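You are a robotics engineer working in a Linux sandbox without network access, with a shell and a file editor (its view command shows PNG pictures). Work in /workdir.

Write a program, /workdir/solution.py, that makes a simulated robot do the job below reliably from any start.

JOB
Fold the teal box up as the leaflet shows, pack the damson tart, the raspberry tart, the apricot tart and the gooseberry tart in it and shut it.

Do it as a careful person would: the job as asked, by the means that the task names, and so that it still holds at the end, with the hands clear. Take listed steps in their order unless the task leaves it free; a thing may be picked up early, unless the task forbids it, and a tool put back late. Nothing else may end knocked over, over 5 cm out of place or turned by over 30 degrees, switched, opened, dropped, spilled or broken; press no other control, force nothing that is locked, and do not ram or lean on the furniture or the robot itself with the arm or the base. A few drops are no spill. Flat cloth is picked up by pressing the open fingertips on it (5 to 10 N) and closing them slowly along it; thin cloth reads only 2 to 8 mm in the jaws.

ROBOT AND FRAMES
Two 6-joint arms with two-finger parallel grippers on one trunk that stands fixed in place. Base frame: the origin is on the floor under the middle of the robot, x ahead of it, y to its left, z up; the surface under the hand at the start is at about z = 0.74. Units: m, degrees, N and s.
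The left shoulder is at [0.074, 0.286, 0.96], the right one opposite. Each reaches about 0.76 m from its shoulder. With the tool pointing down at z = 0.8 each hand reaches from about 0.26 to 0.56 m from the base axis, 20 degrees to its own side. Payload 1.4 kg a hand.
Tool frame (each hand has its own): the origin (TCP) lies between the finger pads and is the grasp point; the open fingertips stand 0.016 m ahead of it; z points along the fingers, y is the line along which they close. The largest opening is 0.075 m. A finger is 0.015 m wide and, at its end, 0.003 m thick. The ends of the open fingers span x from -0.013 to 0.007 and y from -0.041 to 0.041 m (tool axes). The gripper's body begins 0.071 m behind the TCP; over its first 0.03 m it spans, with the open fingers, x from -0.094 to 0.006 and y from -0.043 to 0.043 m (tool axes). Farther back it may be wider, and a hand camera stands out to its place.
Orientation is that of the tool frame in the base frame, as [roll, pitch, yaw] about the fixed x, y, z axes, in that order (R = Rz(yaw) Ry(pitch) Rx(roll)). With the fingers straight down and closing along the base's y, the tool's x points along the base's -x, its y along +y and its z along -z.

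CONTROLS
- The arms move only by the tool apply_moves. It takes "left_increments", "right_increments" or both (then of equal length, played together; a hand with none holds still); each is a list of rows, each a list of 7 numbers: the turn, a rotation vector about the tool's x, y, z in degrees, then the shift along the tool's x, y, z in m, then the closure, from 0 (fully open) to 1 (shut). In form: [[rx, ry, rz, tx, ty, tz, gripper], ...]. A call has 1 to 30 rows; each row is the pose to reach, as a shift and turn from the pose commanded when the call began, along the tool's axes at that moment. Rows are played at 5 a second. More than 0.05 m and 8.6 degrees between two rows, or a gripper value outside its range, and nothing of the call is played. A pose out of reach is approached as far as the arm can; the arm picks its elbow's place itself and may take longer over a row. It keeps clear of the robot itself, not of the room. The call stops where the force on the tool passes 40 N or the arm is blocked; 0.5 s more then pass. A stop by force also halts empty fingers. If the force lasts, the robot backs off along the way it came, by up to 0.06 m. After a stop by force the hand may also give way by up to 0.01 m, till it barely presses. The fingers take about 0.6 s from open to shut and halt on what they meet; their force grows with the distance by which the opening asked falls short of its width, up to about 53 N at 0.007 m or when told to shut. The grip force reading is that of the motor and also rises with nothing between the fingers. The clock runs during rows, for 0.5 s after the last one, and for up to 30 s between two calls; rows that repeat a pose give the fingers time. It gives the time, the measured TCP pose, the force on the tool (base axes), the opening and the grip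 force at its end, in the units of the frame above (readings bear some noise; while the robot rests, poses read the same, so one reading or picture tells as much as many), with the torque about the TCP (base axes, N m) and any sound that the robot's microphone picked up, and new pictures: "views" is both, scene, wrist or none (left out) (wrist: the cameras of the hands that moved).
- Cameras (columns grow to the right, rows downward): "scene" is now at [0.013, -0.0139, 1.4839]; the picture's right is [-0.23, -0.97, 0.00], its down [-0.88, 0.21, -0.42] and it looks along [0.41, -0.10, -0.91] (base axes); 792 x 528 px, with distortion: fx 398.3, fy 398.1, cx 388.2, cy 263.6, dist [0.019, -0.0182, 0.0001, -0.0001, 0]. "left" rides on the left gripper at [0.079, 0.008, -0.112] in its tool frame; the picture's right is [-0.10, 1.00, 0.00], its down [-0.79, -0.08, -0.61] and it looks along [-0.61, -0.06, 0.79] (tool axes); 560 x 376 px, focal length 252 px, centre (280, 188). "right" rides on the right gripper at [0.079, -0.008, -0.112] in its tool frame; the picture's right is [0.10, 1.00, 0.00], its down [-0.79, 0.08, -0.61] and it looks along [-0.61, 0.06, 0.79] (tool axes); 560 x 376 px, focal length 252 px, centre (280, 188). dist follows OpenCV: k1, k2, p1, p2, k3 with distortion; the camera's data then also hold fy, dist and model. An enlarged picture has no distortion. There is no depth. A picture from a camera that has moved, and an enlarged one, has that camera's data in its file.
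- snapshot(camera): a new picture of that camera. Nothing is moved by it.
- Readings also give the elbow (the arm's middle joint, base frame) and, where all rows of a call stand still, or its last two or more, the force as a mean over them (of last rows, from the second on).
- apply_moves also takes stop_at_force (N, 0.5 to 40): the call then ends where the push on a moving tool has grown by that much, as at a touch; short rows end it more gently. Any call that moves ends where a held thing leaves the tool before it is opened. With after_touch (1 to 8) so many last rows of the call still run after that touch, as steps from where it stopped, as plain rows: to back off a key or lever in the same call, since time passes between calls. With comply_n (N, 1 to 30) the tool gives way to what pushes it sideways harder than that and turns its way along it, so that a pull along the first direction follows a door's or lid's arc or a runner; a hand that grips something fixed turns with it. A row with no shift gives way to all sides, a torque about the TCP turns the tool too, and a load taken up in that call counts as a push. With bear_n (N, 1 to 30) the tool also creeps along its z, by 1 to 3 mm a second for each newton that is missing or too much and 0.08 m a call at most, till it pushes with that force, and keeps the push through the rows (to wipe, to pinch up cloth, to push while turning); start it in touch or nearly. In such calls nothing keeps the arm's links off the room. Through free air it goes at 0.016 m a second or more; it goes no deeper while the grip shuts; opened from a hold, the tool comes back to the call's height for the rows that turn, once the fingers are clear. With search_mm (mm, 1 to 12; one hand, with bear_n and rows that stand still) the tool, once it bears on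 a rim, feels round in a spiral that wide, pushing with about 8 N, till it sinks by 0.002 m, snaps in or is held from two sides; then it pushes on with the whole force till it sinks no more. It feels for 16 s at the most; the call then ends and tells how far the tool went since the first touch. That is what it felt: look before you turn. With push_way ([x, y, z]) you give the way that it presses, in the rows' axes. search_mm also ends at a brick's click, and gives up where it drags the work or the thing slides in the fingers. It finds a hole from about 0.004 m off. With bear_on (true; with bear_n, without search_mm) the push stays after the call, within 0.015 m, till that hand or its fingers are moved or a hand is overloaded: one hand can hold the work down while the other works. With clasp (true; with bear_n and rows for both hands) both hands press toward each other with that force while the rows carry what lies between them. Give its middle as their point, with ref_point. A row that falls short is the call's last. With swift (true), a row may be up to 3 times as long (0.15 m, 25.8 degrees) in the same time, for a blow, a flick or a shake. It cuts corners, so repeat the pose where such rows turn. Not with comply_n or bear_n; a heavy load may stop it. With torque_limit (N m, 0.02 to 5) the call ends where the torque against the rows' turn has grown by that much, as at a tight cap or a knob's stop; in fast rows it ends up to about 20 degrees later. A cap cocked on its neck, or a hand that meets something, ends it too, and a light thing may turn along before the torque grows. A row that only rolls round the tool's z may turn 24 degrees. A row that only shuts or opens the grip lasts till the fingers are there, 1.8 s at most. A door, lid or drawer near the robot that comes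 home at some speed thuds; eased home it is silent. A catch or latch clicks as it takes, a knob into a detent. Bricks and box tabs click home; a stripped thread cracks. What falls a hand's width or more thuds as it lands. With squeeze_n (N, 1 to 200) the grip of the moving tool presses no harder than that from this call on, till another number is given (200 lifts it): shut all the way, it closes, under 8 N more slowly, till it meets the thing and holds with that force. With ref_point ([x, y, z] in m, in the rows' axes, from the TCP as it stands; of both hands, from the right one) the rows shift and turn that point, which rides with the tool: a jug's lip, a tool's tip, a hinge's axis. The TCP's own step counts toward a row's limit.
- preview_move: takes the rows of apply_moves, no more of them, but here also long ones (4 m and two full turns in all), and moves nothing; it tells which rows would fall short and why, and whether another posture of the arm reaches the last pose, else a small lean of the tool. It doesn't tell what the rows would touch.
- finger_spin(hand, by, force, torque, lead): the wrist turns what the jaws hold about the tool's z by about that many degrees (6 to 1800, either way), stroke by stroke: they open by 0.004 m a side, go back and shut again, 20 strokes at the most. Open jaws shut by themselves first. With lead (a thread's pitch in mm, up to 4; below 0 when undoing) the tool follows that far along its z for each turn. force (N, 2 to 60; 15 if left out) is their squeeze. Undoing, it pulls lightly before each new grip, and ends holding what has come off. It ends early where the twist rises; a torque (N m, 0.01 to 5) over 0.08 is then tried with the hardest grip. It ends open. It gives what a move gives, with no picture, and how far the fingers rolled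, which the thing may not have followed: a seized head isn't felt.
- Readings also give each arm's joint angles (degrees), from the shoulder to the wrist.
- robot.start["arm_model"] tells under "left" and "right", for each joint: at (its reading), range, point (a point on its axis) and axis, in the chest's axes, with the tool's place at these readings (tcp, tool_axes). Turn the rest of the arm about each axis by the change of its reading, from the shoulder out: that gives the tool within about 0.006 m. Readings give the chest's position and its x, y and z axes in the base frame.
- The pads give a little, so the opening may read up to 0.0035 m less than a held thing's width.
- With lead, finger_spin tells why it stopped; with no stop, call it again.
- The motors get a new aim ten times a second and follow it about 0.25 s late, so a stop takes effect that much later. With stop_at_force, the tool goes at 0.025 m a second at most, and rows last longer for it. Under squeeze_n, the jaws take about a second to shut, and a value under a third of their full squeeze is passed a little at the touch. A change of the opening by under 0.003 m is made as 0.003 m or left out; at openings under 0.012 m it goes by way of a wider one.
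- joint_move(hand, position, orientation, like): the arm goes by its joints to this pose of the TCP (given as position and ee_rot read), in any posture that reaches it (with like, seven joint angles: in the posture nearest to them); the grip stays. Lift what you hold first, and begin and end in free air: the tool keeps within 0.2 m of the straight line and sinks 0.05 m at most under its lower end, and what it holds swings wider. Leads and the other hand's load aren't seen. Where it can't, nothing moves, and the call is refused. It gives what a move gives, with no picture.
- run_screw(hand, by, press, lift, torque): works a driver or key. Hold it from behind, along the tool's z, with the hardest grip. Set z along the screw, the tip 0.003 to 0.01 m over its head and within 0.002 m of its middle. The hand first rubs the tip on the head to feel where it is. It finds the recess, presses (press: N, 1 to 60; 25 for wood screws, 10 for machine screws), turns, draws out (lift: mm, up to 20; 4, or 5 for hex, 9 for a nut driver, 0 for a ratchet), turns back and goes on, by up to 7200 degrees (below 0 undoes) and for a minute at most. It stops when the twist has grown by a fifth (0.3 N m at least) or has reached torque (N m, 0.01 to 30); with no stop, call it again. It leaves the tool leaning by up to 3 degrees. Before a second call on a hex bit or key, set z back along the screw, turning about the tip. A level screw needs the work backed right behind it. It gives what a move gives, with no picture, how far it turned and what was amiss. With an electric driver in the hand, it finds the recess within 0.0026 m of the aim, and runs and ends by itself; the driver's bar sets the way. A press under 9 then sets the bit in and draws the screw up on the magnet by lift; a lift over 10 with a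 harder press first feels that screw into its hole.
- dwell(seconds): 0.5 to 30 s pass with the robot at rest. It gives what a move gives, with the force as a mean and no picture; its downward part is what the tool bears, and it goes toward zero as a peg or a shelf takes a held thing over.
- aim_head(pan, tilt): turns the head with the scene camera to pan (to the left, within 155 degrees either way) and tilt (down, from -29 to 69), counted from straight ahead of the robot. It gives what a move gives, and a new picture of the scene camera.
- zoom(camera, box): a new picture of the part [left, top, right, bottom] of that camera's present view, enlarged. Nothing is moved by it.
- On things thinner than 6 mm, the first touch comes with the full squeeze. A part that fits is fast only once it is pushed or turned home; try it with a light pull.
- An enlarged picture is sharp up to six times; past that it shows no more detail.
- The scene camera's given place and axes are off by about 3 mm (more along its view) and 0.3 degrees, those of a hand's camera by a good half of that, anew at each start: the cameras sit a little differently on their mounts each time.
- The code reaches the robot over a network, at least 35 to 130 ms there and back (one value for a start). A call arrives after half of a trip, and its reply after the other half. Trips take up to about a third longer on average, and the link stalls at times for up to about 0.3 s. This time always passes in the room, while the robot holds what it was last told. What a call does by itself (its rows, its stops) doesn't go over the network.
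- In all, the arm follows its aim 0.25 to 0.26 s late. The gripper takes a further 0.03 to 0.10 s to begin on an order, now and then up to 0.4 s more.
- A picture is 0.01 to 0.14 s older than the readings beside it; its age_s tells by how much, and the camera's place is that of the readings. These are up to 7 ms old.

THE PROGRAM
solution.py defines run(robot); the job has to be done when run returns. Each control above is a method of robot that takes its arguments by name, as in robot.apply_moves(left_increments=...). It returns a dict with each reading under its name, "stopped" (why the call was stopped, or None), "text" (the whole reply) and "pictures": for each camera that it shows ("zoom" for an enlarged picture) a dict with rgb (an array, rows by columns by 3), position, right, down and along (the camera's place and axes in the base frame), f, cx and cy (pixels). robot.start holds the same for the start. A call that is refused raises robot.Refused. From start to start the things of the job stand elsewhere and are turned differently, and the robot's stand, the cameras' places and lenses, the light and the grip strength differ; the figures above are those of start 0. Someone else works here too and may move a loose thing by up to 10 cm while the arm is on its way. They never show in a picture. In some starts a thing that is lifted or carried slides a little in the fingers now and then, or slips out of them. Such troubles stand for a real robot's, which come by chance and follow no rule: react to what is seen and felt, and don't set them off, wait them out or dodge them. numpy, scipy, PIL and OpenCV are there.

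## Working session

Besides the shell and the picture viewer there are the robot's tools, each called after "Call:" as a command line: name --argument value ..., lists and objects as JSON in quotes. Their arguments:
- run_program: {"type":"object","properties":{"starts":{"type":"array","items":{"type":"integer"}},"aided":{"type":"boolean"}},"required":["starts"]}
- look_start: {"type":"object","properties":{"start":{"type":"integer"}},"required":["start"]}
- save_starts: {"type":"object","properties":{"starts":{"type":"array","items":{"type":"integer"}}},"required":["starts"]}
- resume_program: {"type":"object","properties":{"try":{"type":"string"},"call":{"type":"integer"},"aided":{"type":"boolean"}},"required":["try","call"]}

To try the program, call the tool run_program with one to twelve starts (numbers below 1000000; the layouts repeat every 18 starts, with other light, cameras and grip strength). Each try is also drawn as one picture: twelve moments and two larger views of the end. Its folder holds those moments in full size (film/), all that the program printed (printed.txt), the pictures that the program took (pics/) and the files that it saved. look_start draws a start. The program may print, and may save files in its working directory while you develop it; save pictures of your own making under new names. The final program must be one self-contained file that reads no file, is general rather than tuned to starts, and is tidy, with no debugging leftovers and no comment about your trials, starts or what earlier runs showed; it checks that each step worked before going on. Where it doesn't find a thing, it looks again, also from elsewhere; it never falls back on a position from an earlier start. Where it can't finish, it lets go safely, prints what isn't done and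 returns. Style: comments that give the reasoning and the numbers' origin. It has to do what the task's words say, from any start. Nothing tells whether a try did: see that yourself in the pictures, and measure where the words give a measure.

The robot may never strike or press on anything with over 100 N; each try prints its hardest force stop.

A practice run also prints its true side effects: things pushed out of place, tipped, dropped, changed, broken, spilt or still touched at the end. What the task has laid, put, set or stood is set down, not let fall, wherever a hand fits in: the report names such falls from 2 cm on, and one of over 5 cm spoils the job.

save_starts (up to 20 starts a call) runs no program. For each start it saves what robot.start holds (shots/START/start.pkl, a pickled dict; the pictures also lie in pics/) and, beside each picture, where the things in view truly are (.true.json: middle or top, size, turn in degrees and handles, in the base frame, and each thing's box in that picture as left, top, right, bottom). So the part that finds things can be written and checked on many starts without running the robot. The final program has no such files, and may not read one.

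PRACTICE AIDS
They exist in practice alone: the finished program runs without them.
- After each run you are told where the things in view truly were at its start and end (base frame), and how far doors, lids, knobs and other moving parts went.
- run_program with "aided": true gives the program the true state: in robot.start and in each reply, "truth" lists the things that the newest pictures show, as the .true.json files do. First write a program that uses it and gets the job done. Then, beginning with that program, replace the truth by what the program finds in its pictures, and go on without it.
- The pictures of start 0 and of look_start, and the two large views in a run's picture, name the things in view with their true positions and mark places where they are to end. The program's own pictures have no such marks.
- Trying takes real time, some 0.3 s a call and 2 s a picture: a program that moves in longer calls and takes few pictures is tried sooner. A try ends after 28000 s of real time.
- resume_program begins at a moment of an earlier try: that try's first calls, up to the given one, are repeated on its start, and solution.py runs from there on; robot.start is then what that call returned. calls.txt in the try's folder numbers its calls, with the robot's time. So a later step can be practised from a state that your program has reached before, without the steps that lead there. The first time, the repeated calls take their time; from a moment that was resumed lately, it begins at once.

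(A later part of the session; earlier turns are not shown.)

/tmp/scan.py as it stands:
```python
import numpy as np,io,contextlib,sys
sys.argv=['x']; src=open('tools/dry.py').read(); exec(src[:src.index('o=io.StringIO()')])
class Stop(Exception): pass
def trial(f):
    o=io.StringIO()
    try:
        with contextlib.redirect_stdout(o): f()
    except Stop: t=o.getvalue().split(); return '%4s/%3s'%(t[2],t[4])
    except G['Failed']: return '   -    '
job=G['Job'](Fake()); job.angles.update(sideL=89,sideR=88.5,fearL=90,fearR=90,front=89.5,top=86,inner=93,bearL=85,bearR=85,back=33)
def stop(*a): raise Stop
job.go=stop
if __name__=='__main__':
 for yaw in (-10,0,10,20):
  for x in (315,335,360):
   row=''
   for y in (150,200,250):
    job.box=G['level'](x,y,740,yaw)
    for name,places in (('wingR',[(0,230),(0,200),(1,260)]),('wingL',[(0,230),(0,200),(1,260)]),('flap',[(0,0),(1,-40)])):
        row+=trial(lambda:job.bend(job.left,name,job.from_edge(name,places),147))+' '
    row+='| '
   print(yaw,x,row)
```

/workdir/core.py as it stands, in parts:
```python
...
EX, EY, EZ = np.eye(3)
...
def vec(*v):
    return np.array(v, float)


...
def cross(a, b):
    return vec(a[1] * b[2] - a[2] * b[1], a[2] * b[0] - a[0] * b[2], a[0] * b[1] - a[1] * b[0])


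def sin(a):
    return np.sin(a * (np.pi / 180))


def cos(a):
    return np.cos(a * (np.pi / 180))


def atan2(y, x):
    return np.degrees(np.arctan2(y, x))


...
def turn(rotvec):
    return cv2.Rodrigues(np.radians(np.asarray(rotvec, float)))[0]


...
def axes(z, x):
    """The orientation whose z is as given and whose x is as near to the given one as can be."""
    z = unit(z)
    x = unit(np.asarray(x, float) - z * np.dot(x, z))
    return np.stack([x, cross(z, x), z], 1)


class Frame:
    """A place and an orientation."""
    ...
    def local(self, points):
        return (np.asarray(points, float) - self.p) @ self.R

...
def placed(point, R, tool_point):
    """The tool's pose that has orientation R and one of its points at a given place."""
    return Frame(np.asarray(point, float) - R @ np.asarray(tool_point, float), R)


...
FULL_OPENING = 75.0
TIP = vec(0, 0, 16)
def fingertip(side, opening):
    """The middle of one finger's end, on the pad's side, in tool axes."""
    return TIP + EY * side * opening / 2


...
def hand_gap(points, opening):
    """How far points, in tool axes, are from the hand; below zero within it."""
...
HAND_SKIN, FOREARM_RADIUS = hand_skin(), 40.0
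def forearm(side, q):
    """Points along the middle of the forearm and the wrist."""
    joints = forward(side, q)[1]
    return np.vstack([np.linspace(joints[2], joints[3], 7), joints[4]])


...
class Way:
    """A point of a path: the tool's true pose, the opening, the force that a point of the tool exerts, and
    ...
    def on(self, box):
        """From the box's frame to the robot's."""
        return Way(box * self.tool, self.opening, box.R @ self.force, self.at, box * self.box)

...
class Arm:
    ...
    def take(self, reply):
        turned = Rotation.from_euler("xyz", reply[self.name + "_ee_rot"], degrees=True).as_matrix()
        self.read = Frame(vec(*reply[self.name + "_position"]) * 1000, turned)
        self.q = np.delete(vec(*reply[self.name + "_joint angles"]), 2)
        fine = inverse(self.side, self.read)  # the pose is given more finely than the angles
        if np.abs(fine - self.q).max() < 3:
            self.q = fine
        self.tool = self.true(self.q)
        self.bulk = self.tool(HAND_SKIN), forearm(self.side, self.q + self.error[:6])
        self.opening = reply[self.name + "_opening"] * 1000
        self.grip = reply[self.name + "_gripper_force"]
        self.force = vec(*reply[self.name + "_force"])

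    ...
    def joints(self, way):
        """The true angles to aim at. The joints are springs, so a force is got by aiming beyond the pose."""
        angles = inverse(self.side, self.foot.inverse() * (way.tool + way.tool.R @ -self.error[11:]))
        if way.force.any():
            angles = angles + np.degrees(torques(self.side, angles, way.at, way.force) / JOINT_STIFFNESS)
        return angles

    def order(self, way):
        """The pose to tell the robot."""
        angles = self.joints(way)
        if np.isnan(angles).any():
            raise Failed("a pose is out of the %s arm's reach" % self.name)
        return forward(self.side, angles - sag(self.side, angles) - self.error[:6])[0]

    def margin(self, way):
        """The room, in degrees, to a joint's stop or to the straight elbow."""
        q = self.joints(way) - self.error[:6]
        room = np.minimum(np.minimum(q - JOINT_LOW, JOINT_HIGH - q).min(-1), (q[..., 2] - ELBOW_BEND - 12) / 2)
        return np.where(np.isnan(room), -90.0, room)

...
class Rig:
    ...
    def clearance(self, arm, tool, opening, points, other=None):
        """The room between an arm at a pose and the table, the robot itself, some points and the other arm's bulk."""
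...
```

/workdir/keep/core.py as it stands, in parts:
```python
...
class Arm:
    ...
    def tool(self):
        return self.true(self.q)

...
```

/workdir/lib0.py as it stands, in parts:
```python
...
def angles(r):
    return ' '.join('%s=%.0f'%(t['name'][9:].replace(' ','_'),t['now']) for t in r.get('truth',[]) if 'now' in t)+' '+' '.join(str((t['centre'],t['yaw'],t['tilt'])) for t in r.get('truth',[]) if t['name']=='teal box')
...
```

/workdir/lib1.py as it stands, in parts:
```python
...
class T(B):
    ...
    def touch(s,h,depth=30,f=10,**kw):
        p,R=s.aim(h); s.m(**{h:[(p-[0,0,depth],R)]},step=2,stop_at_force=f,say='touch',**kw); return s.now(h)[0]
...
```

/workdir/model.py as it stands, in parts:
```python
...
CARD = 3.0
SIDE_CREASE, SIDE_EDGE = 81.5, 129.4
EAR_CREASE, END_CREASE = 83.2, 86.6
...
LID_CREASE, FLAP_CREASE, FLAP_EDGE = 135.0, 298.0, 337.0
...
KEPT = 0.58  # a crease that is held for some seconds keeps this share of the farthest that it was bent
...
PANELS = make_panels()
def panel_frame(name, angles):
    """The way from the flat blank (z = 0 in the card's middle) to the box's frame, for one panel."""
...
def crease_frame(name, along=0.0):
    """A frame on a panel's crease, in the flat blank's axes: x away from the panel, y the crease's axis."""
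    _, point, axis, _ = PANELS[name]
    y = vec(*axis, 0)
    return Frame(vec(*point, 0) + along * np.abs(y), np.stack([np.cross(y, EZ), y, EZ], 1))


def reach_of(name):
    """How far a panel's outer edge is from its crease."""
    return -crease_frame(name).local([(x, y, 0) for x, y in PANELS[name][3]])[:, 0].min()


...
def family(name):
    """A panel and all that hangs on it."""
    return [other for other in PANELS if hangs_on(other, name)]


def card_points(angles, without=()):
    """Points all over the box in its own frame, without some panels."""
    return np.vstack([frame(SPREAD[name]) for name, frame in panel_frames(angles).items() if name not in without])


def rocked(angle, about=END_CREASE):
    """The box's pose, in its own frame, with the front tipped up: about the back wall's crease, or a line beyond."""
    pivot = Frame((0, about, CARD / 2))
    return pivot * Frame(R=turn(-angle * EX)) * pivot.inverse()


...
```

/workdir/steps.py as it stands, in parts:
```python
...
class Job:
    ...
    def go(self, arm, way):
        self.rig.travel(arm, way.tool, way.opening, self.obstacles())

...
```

View /tmp/a.png

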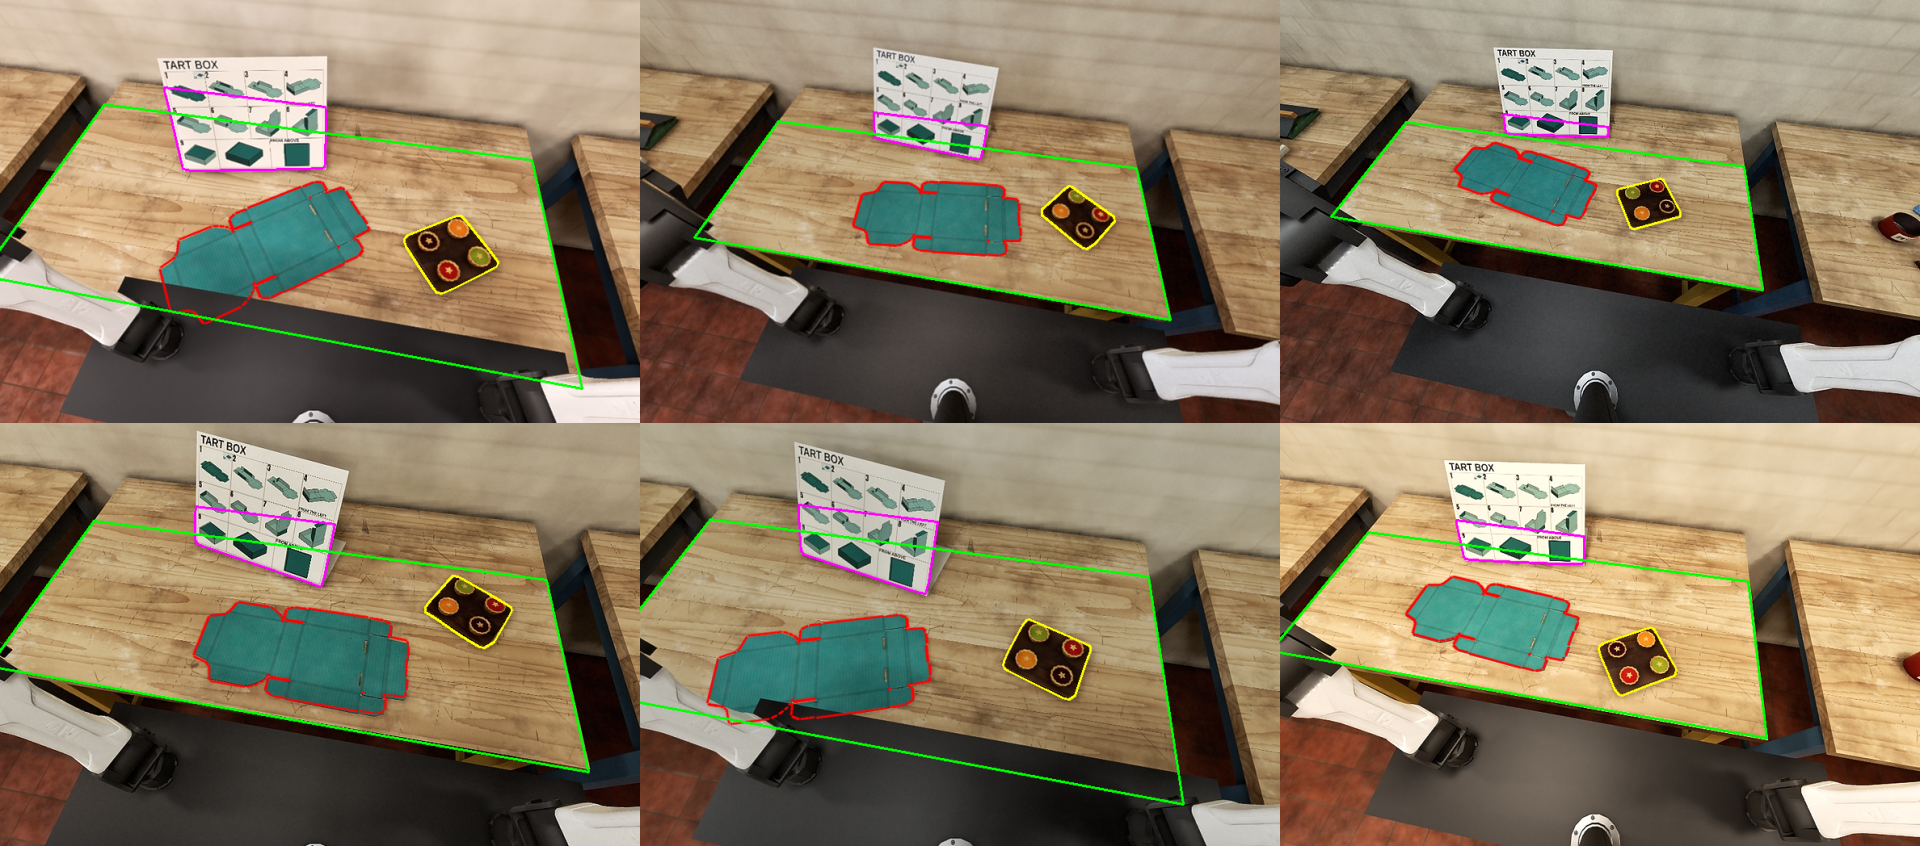

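```bash
cd /workdir && cp paths.py keep/paths_c6.py && cp steps.py keep/steps_c6b.py && cat > paths.py <<'E'


# ---------------------------------------------------------------- paths of the hands, in the box's frame

FRONT_PANELS = ("front", "top", "inner", "fearL", "fearR")
AMPLE = 8.0  # so much room, in mm or in degrees of a joint, is as good as more


class Plan:
    """A path that an arm can follow, in legs of some ways each."""

    def __init__(self, merit, arm, legs):
        self.merit, self.arm, self.legs = merit, arm, legs


class Paths:
    """The paths by which a hand could do one thing, each as (cost, legs), and the panels that it has to touch."""

    def __init__(self, hands, paths, angles, touched):
        self.hands, self.card, self.paths = hands, card_points(angles, touched), []
        for cost, legs in paths:
            ways = sum(legs, [])
            # The hand keeps the same room to the box wherever that lies.
            room = min(hand_gap(way.tool.local(way.box(self.card)), way.opening).min() for way in ways)
            if room > 0:
                self.paths.append((cost, room, Frame([way.tool.p for way in ways], np.array([way.tool.R for way in ways])), legs))

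    def best(self, rig, box, things, least, other=None):
        """The plan that best keeps off the joints' stops and all else, if one has the least room."""
        best, hopes = None, []
        for arm in (getattr(rig, hand) for hand in self.hands):
            for cost, room, tools, legs in self.paths:
                hopes.append((min(arm.margin(Way(box * tools)).min(), room + least, AMPLE), cost, arm, legs))
        for room, cost, arm, legs in sorted(hopes, key=lambda hope: hope[1] - hope[0]):
            needed = max(least, best.merit + cost + 0.01) if best else least
            for way in sum(legs, []):
                if room >= needed:
                    way = way.on(box)
                    room = min(room, arm.margin(way), rig.clearance(arm, way.tool, way.opening, things, other),
                               cdist(arm.bulk_at(way.tool)[1], way.box(self.card)).min() - FOREARM_RADIUS)
            if room >= needed:
                best = Plan(room - cost, arm, [[way.on(box) for way in leg] for leg in legs])
        return best


def hold(point, heading, flip, pitch=0.0):
    """A grip on the faces of the card, in the flat blank's axes: where the fingers end and which way they point.

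    With pitch the hand leans toward its camera's side, in the card's plane.
    """
    z = vec(cos(heading), sin(heading), 0)
    return placed((*point, 0), axes(z, flip * cross(EZ, z)) @ turn(-pitch * EY), TIP)


def leaning(lean, pitch, flip=1):
    """The fingers close along the box's y; the hand leans to the front by lean, and to its camera's side by pitch."""
    return turn(lean * EX) @ axes(-EZ, -flip * EX) @ turn(-pitch * EY)


def backed_off(way, distance):
    return Way(way.tool + -distance * way.tool.R[:, 2], way.opening, box=way.box)


def places_on(name):
    """Where along its crease a panel may be taken, each with its cost."""
    middle, span = {"side": (0, 60), "wing": (228, 30), "flap": (0, 40)}[name[:4]]
    return (0, middle), (1, middle - span), (1, middle + span)


def pinching(name, angles):
    """Raise a panel that lies on the table, far enough for a finger to get under it.

    One finger presses on the card inside the crease, the other squeezes the panel's edge, and the hand
    rolls about the first. The forces stay within the hand, so neither the light blank nor the soft arm
    has to take them. The edge creeps off the fingertip within seconds, so it is one quick stroke.
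    """
    inset, first, end = 13.0, -3.0, 43.0  # rolled back at first, so that the outer finger reaches the table
    press = 28.0  # at a friction of 0.6 the inner finger then bears the squeeze
    length, parent = reach_of(name), PANELS[name][0]

    def chord(angle):
        """From the inner fingertip to the lower corner of the edge: how far out and how far up."""
        return inset + length * cos(angle) + CARD / 2 * sin(angle), length * sin(angle) - CARD / 2 * (1 + cos(angle))

    out, up = chord(max(angles[name], 0))
    on_pad = max(up * cos(first) - out * sin(first), 0)
    stroke = []
    for out, up in map(chord, np.linspace(max(angles[name], 0), end, 9)):
        width = np.sqrt(out ** 2 + up ** 2 - on_pad ** 2)
        stroke.append((atan2(up, out) - atan2(on_pad, width), width))
    (_, width), (last, narrow) = stroke[0], stroke[-1]
    wide = min(width + 12, FULL_OPENING)

    def path(along, finger):
        crease = panel_frame(parent, angles) * crease_frame(name, along)

        def way(roll, width, opening, press=0.0, lift=0.0):
            at = fingertip(finger, width)
            R = turn(roll * EY) @ axes(-EZ, finger * EY)
            return Way(crease * placed((inset, 0, CARD / 2 + lift), R, at), opening, -press * EZ, at)

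        return ([way(first, wide, wide, lift=12)], [way(first, wide, wide, lift=-1), way(first, wide, wide, press)],
                [way(first, width, width - 2, press)], [way(roll, w, w, press) for roll, w in stroke[1:]],
                [way(last, narrow + 14, narrow + 14, 8)],
                [way(last, narrow + 14, narrow + 14, lift=-1), way(last / 2, narrow + 14, narrow + 14, lift=45)])

    return Paths(("left",), [(cost, path(along, finger)) for cost, along in places_on(name) for finger in (1, -1)],
                 angles, family(name) + [parent])


def edge_grips(name, angles):
    """Grips (cost, hold, angle) over a panel's outer edge. The panel comes to that angle as the fingers close."""
    start, length, grips = angles[name], reach_of(name), []
    aloft = PANELS[name][0] == "lid"
    choice = (0, 10, 20) if name == "flap" else (25, 40, 55, 62, 70, 80) if aloft else (55, 62, 70, 80)
    for angle in sorted({max(start, angle) for angle in choice}):
        if angle - start > 56:  # with a friction of 0.6 the fingers would squeeze the panel out
            continue
        depth = 20 if aloft else min(25, (length * sin(start) - 3) / sin(angle))
        for cost, along in places_on(name):
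            crease = crease_frame(name, along)
            grips += [(cost + (angle - start) / 12 + abs(pitch) / 12,
                       hold(crease((depth - length, 0, 0))[:2], crease.yaw, flip, pitch), angle)
                      for flip in (1, -1) for pitch in ((-35, -20, 0, 20, 35) if aloft else (0, 25))]
    return grips


def ear_grips(name, angles):
    """Grips on an ear from above. The fingers widen to one side, and have to stay clear of the side wall."""
    across, along, grips = (1 if name[-1] == "R" else -1), (1 if name[0] == "b" else -1), []
    for flip in (1, -1):
        outward = hold((0, 0), 90 + 90 * across, flip).R[1, 0] * along < 0
        point = (across * (SIDE_EDGE - 24), along * (EAR_CREASE + (28 if outward else 42)))
        grips += [((not outward) + pitch / 8, hold(point, 90 + 90 * across, flip, pitch), angles[name])
                  for pitch in ((0, 15) if outward else (0,))]
    return grips


def handling(name, angles, grip, angle, out, back):
    """Take a panel by its faces, bring it through two legs of (its angle, the box's pose, press) and let it go."""
    def panel(angle):
        return panel_frame(name, {**angles, name: angle})

    def way(angle, box=Frame(), press=0.0):
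        return Way(box * panel(angle) * grip, 0, -press * EZ, box=box)

    # The panel lies aslant between the open fingers, its edge on the outer pad.
    crease = crease_frame(name)
    edge = crease((-reach_of(name), crease.local(grip(TIP))[1], 0))
    depth = min(np.linalg.norm(edge - grip(TIP)), 30)
    opening = depth * abs(np.tan(np.radians(angle - angles[name]))) + 24
    shift = panel(angles[name])(edge) - panel(angle)(edge) + panel(angle).R[:, 2] * (opening / 2 - 12)
    around, last = Way(way(angle).tool + shift, opening), way(*back[-1])
    return ([backed_off(around, depth + 15)], [around, Way(around.tool, opening - 16)], [way(*point) for point in out],
            [way(*point) for point in back], [backed_off(Way(last.tool, 40, box=last.box), depth + 15)])


def bending(name, angles, press=5.0):
    """Turn a panel about its crease, while the table keeps the rest from turning.

    It springs back by four tenths, so it goes as far as its neighbours allow. A lid that stands up is laid on
    the table meanwhile, by rocking the box.
    """
    end = {"side": 134, "fear": 150, "bear": 150, "wing": 148, "flap": 148}[name[:4]]
    rest = max(angles[name], KEPT * end)
    rock = angles["back"] + angles["lid"] if PANELS[name][0] == "lid" else 0

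    def path(grip, angle):
        upright, first = max(angle, 80), 0 if rock else press / 2
        out = [(angle, Frame(), first), (upright, Frame(), first)]
        out += [(upright, rocked(t * rock), t * press / 3) for t in (0.25, 0.5, 0.75, 1) if rock]
        out += [(a, rocked(rock), press) for a in np.linspace(upright, end, 7)[1:]]
        back = [(a, rocked(rock)) for a in np.linspace(end, rest, 5)[1:]] + [(rest, rocked(t * rock)) for t in (0.67, 0.33, 0) if rock]
        return handling(name, angles, grip, angle, out, back)

    grips = ear_grips(name, angles) if "ear" in name else edge_grips(name, angles)
    return Paths(("left",), [(cost, path(grip, angle)) for cost, grip, angle in grips], angles, family(name))


def by_the_front(angles, out, back, hands=("left",)):
    """Grip the double wall from above, and bring the box through two legs of (pose, press)."""
    def path(grip):
        def leg(points):
            return [Way(box * grip, 0, -press * EZ, box=box) for box, press in points]

        last = back[-1][0]
        return [Way(grip + 45 * EZ, 36)], [Way(grip, 36)], leg(out), leg(back), [Way(last * grip + 45 * EZ, 36, box=last)]

    return Paths(hands, [(abs(along) / 20 + abs(pitch) / 12, path(placed((along, 3.3 - END_CREASE, 17), leaning(0, pitch, flip), TIP)))
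                         for along in (-30, 0, 30) for flip in (1, -1) for pitch in (-30, -15, 0, 15, 30, 45)], angles, FRONT_PANELS)


def carrying(angles, poses):
    """Slide the box through some poses: by its double wall, or else by the side that stands higher."""
    if angles["front"] > 80:
        return by_the_front(angles, [(box, 0) for box in poses], [(poses[-1], 0)], ("left", "right"))
    name = "sideR" if angles["sideR"] > angles["sideL"] + 20 else "sideL"

    def path(grip, angle):
        press = (angle - angles[name]) / 20  # against the crease's spring
        return handling(name, angles, grip, angle, [(angle, box, press) for box in poses], [(max(angles[name], angle / 2), poses[-1])])

    return Paths(("left",), [(cost, path(grip, angle)) for cost, grip, angle in edge_grips(name, angles)], angles, family(name))


def dragging(angles, poses):
    """Slide the flat blank under the shut fingertips, which hold on it better than it does on the table."""
    def path(x, heading, pitch):
        corner = vec(5 * np.sign(pitch), 0, 16)

        def way(box, lift, press=0.0):
            return Way(box * placed((x, 30, CARD + lift), turn(heading * EZ) @ leaning(0, pitch), corner), 0, -press * EZ, corner, box)

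        return [way(poses[0], 25)], [way(box, 0, 8) for box in poses], [way(poses[-1], 25)]

    return Paths(("left", "right"), [(pitch / 12 - x / 40, path(x, heading, pitch)) for x in (0, -55)
                                     for heading in (-45, 0, 45) for pitch in (0, 15, 30)], angles, PANELS.keys() - {"flap"})


def tipping(angles):
    """Stand the tray on the back wall and set it down again: the table does the bending, and the lid comes up."""
    rocks = np.linspace(0, 82, 13)
    return by_the_front(angles, [(rocked(a), 1 + a / 12) for a in rocks], [(rocked(a), max(a - 35, 0) / 6) for a in rocks[-2::-1]])


def holding(angles):
    """Grip the near side, and tip the blank about its far end so that a finger fits under the near one."""
    tipped = rocked(6.5, FLAP_EDGE)

    def path(flip, pitch):  # the hand leans to the back, out of the other one's way
        grip = hold((25 - SIDE_EDGE, 60), 0, flip, pitch)
        at, upright = panel_frame("sideL", angles) * grip, panel_frame("sideL", {"sideL": 90}) * grip
        return [Way(at + 45 * EZ, 30)], [Way(at, 30)], [Way(tipped * upright, 0, box=tipped)], [Way(upright, 0, -5 * EZ)]

    return Paths(("left",), [(0, path(1, 35)), (0, path(-1, -20))], angles, ["sideL"])


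def rolling(angles):
    """Lift the front wall against the ears, wipe the inner wall over them, and squeeze it to the front wall.

    The front wall has to stand upright before the inner wall meets the ears, or it drags them along.
    """
    def path(pitch):
        def way(y, z, lean, opening, push=0.0, press=0.0):
            at = fingertip(1, opening)
            return Way(placed((0, y, z), leaning(lean, pitch), at), opening, (0, push, -press), at)

        return ([way(-215, 40, 40, 0)], [way(-205, 16, 40, 0), way(-164, 16, 40, 0)], [way(*point) for point in (
            (-164, 50, 40, 0, 0, -1), (-148, 70, 40, 0, 1, -1), (-120, 76, 40, 0, 2), (-90, 80, 35, 45, 3),
            (-70, 79, 35, 45, 4, 2), (-55, 69, 35, 45, 4, 4), (-46, 50, 17, 45, 3, 5), (-44, 33, 0, 45, 2, 5),
            (-50, 19, 0, 38, 1, 3), (-60, 8, 0, 28, 0, 1), (-74, 8, 0, 14))], [way(-61, 68, 0, 40)])

    return Paths(("right",), [(pitch / 10, path(pitch)) for pitch in (0, 15, 25, 35)], angles, FRONT_PANELS + ("base", "sideL", "sideR"))


def pressing(angles, force):
    """The shut fingertips bear on the top of the double wall, with the hand leaning out of the other one's way."""
    def path(lean, pitch):
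        corner = vec(5 * np.sign(pitch), 0, 16)

        def way(z, press=0.0):
            return Way(placed((0, 4 - END_CREASE, z), leaning(lean, pitch), corner), 0, -press * EZ, corner)

        return [way(80)], [way(56), way(51, force)]

    return Paths(("right",), [((25 - lean) / 5 + pitch / 12, path(lean, pitch)) for lean in (15, 25) for pitch in (0, 15, 30)],
                 angles, FRONT_PANELS)


def guarding(angles):
    """The fingers straddle the double wall: they keep the box from sliding, and the lid's flap slides down the inner one."""
    def path(lean, pitch):
        def way(y, z, press=0.0):
            return Way(placed((0, y, z), leaning(lean, pitch), fingertip(-1, 17)), 17, -press * EZ, fingertip(-1, 17))

        return [way(-100, 70)], [way(-92, 42), way(-89, 37, 3)]

    return Paths(("right",), [((lean - 30) / 5 + pitch / 12, path(lean, pitch)) for lean in (30, 35) for pitch in (0, 15, 30)],
                 angles, FRONT_PANELS)


def closing(angles):
    """A finger pushes the lid over from behind. The back wall's crease is the softer, so that wall comes up first."""
    first = angles["back"], angles["lid"]

    def path(flip, pitch):
        def way(back, lid, along, lean, up=0.0, off=0.0, press=0.0):
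            at = vec(5 * np.sign(pitch) * (not up), -flip * (2.2 + up / 6), 16 - up)
            lid = panel_frame("lid", {"back": max(back, first[0]), "lid": max(lid, first[1])})
            return Way(placed(lid((0, LID_CREASE + along, -CARD / 2 - off)), leaning(-lean, pitch, flip), at), 0, -press * EZ, at)

        return ([way(*first, 195, 50, 20, 10)],
                [way(*first, 166, 50, 20), way(55, 3, 164, 50, 20), way(75, 6, 164, 45, 20), way(88, 8, 140, 38), way(90, 18, 130, 25),
                 way(90, 32, 118, 12), way(90, 45, 106, 5), way(90, 55, 98, 0), way(90, 65, 90, 0), way(90, 73, 85, 0),
                 way(90, 78, 85, 0), way(90, 82, 85, 0, press=3)],
                [way(90, 89, 100, 0, press=3), way(90, 89, 120, 0, press=10)], [way(90, 89, 120, 0, off=4), way(90, 89, 120, 0, off=50)])

    return Paths(("left",), [(abs(pitch) / 12, path(flip, pitch)) for flip in (1, -1) for pitch in (0, 15, 30, -15)],
                 angles, family("back"))
E
python3 - <<'E'
import re
s=open('/workdir/core.py').read()
s=s.replace('''        self.bulk = self.tool(HAND_SKIN), forearm(self.side, self.q + self.error[:6])
''','''        self.bulk = self.tool(HAND_SKIN), forearm(self.side, self.q + self.error[:6])
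''')
s=s.replace('''    def order(self, way):
''','''    def bulk_at(self, tool):
        """Points on the hand, and along the middle of the forearm."""
        return tool(HAND_SKIN), forearm(self.side, self.joints(Way(tool)))

    def order(self, way):
''')
open('/workdir/core.py','w').write(s)
E
cat > /tmp/t.py <<'E'
exec(open('/workdir/tools/scan.py').read())
# which flip leans the hand to the back; which finger touches the lid
for flip,pitch in ((1,35),(-1,-20),(1,-20),(-1,35)):
    g=panel_frame('sideL',{'sideL':90})*hold((25-SIDE_EDGE,60),0,flip,pitch); print(flip,pitch,'body dir',-g.R[:,2], hold((0,0),0,flip).R[1,0])
for flip in (1,-1):
    old=turn(-50*EX)@axes(-EZ,flip*EX); new=leaning(-50,0,flip)
    print(flip,'old touch dir',old@vec(0,flip,0),'new',new@vec(0,-flip,0))
E
python3 /tmp/t.py
```

```text
1 35 body dir [-0.   0.6  0.8] 1.0
-1 -20 body dir [-0.   0.3  0.9] -1.0
1 -20 body dir [-0.  -0.3  0.9] 1.0
-1 35 body dir [-0.  -0.6  0.8] -1.0
1 old touch dir [ 0.  -0.6  0.8] new [ 0.  -0.6  0.8]
-1 old touch dir [ 0.  -0.6  0.8] new [ 0.  -0.6  0.8]
```

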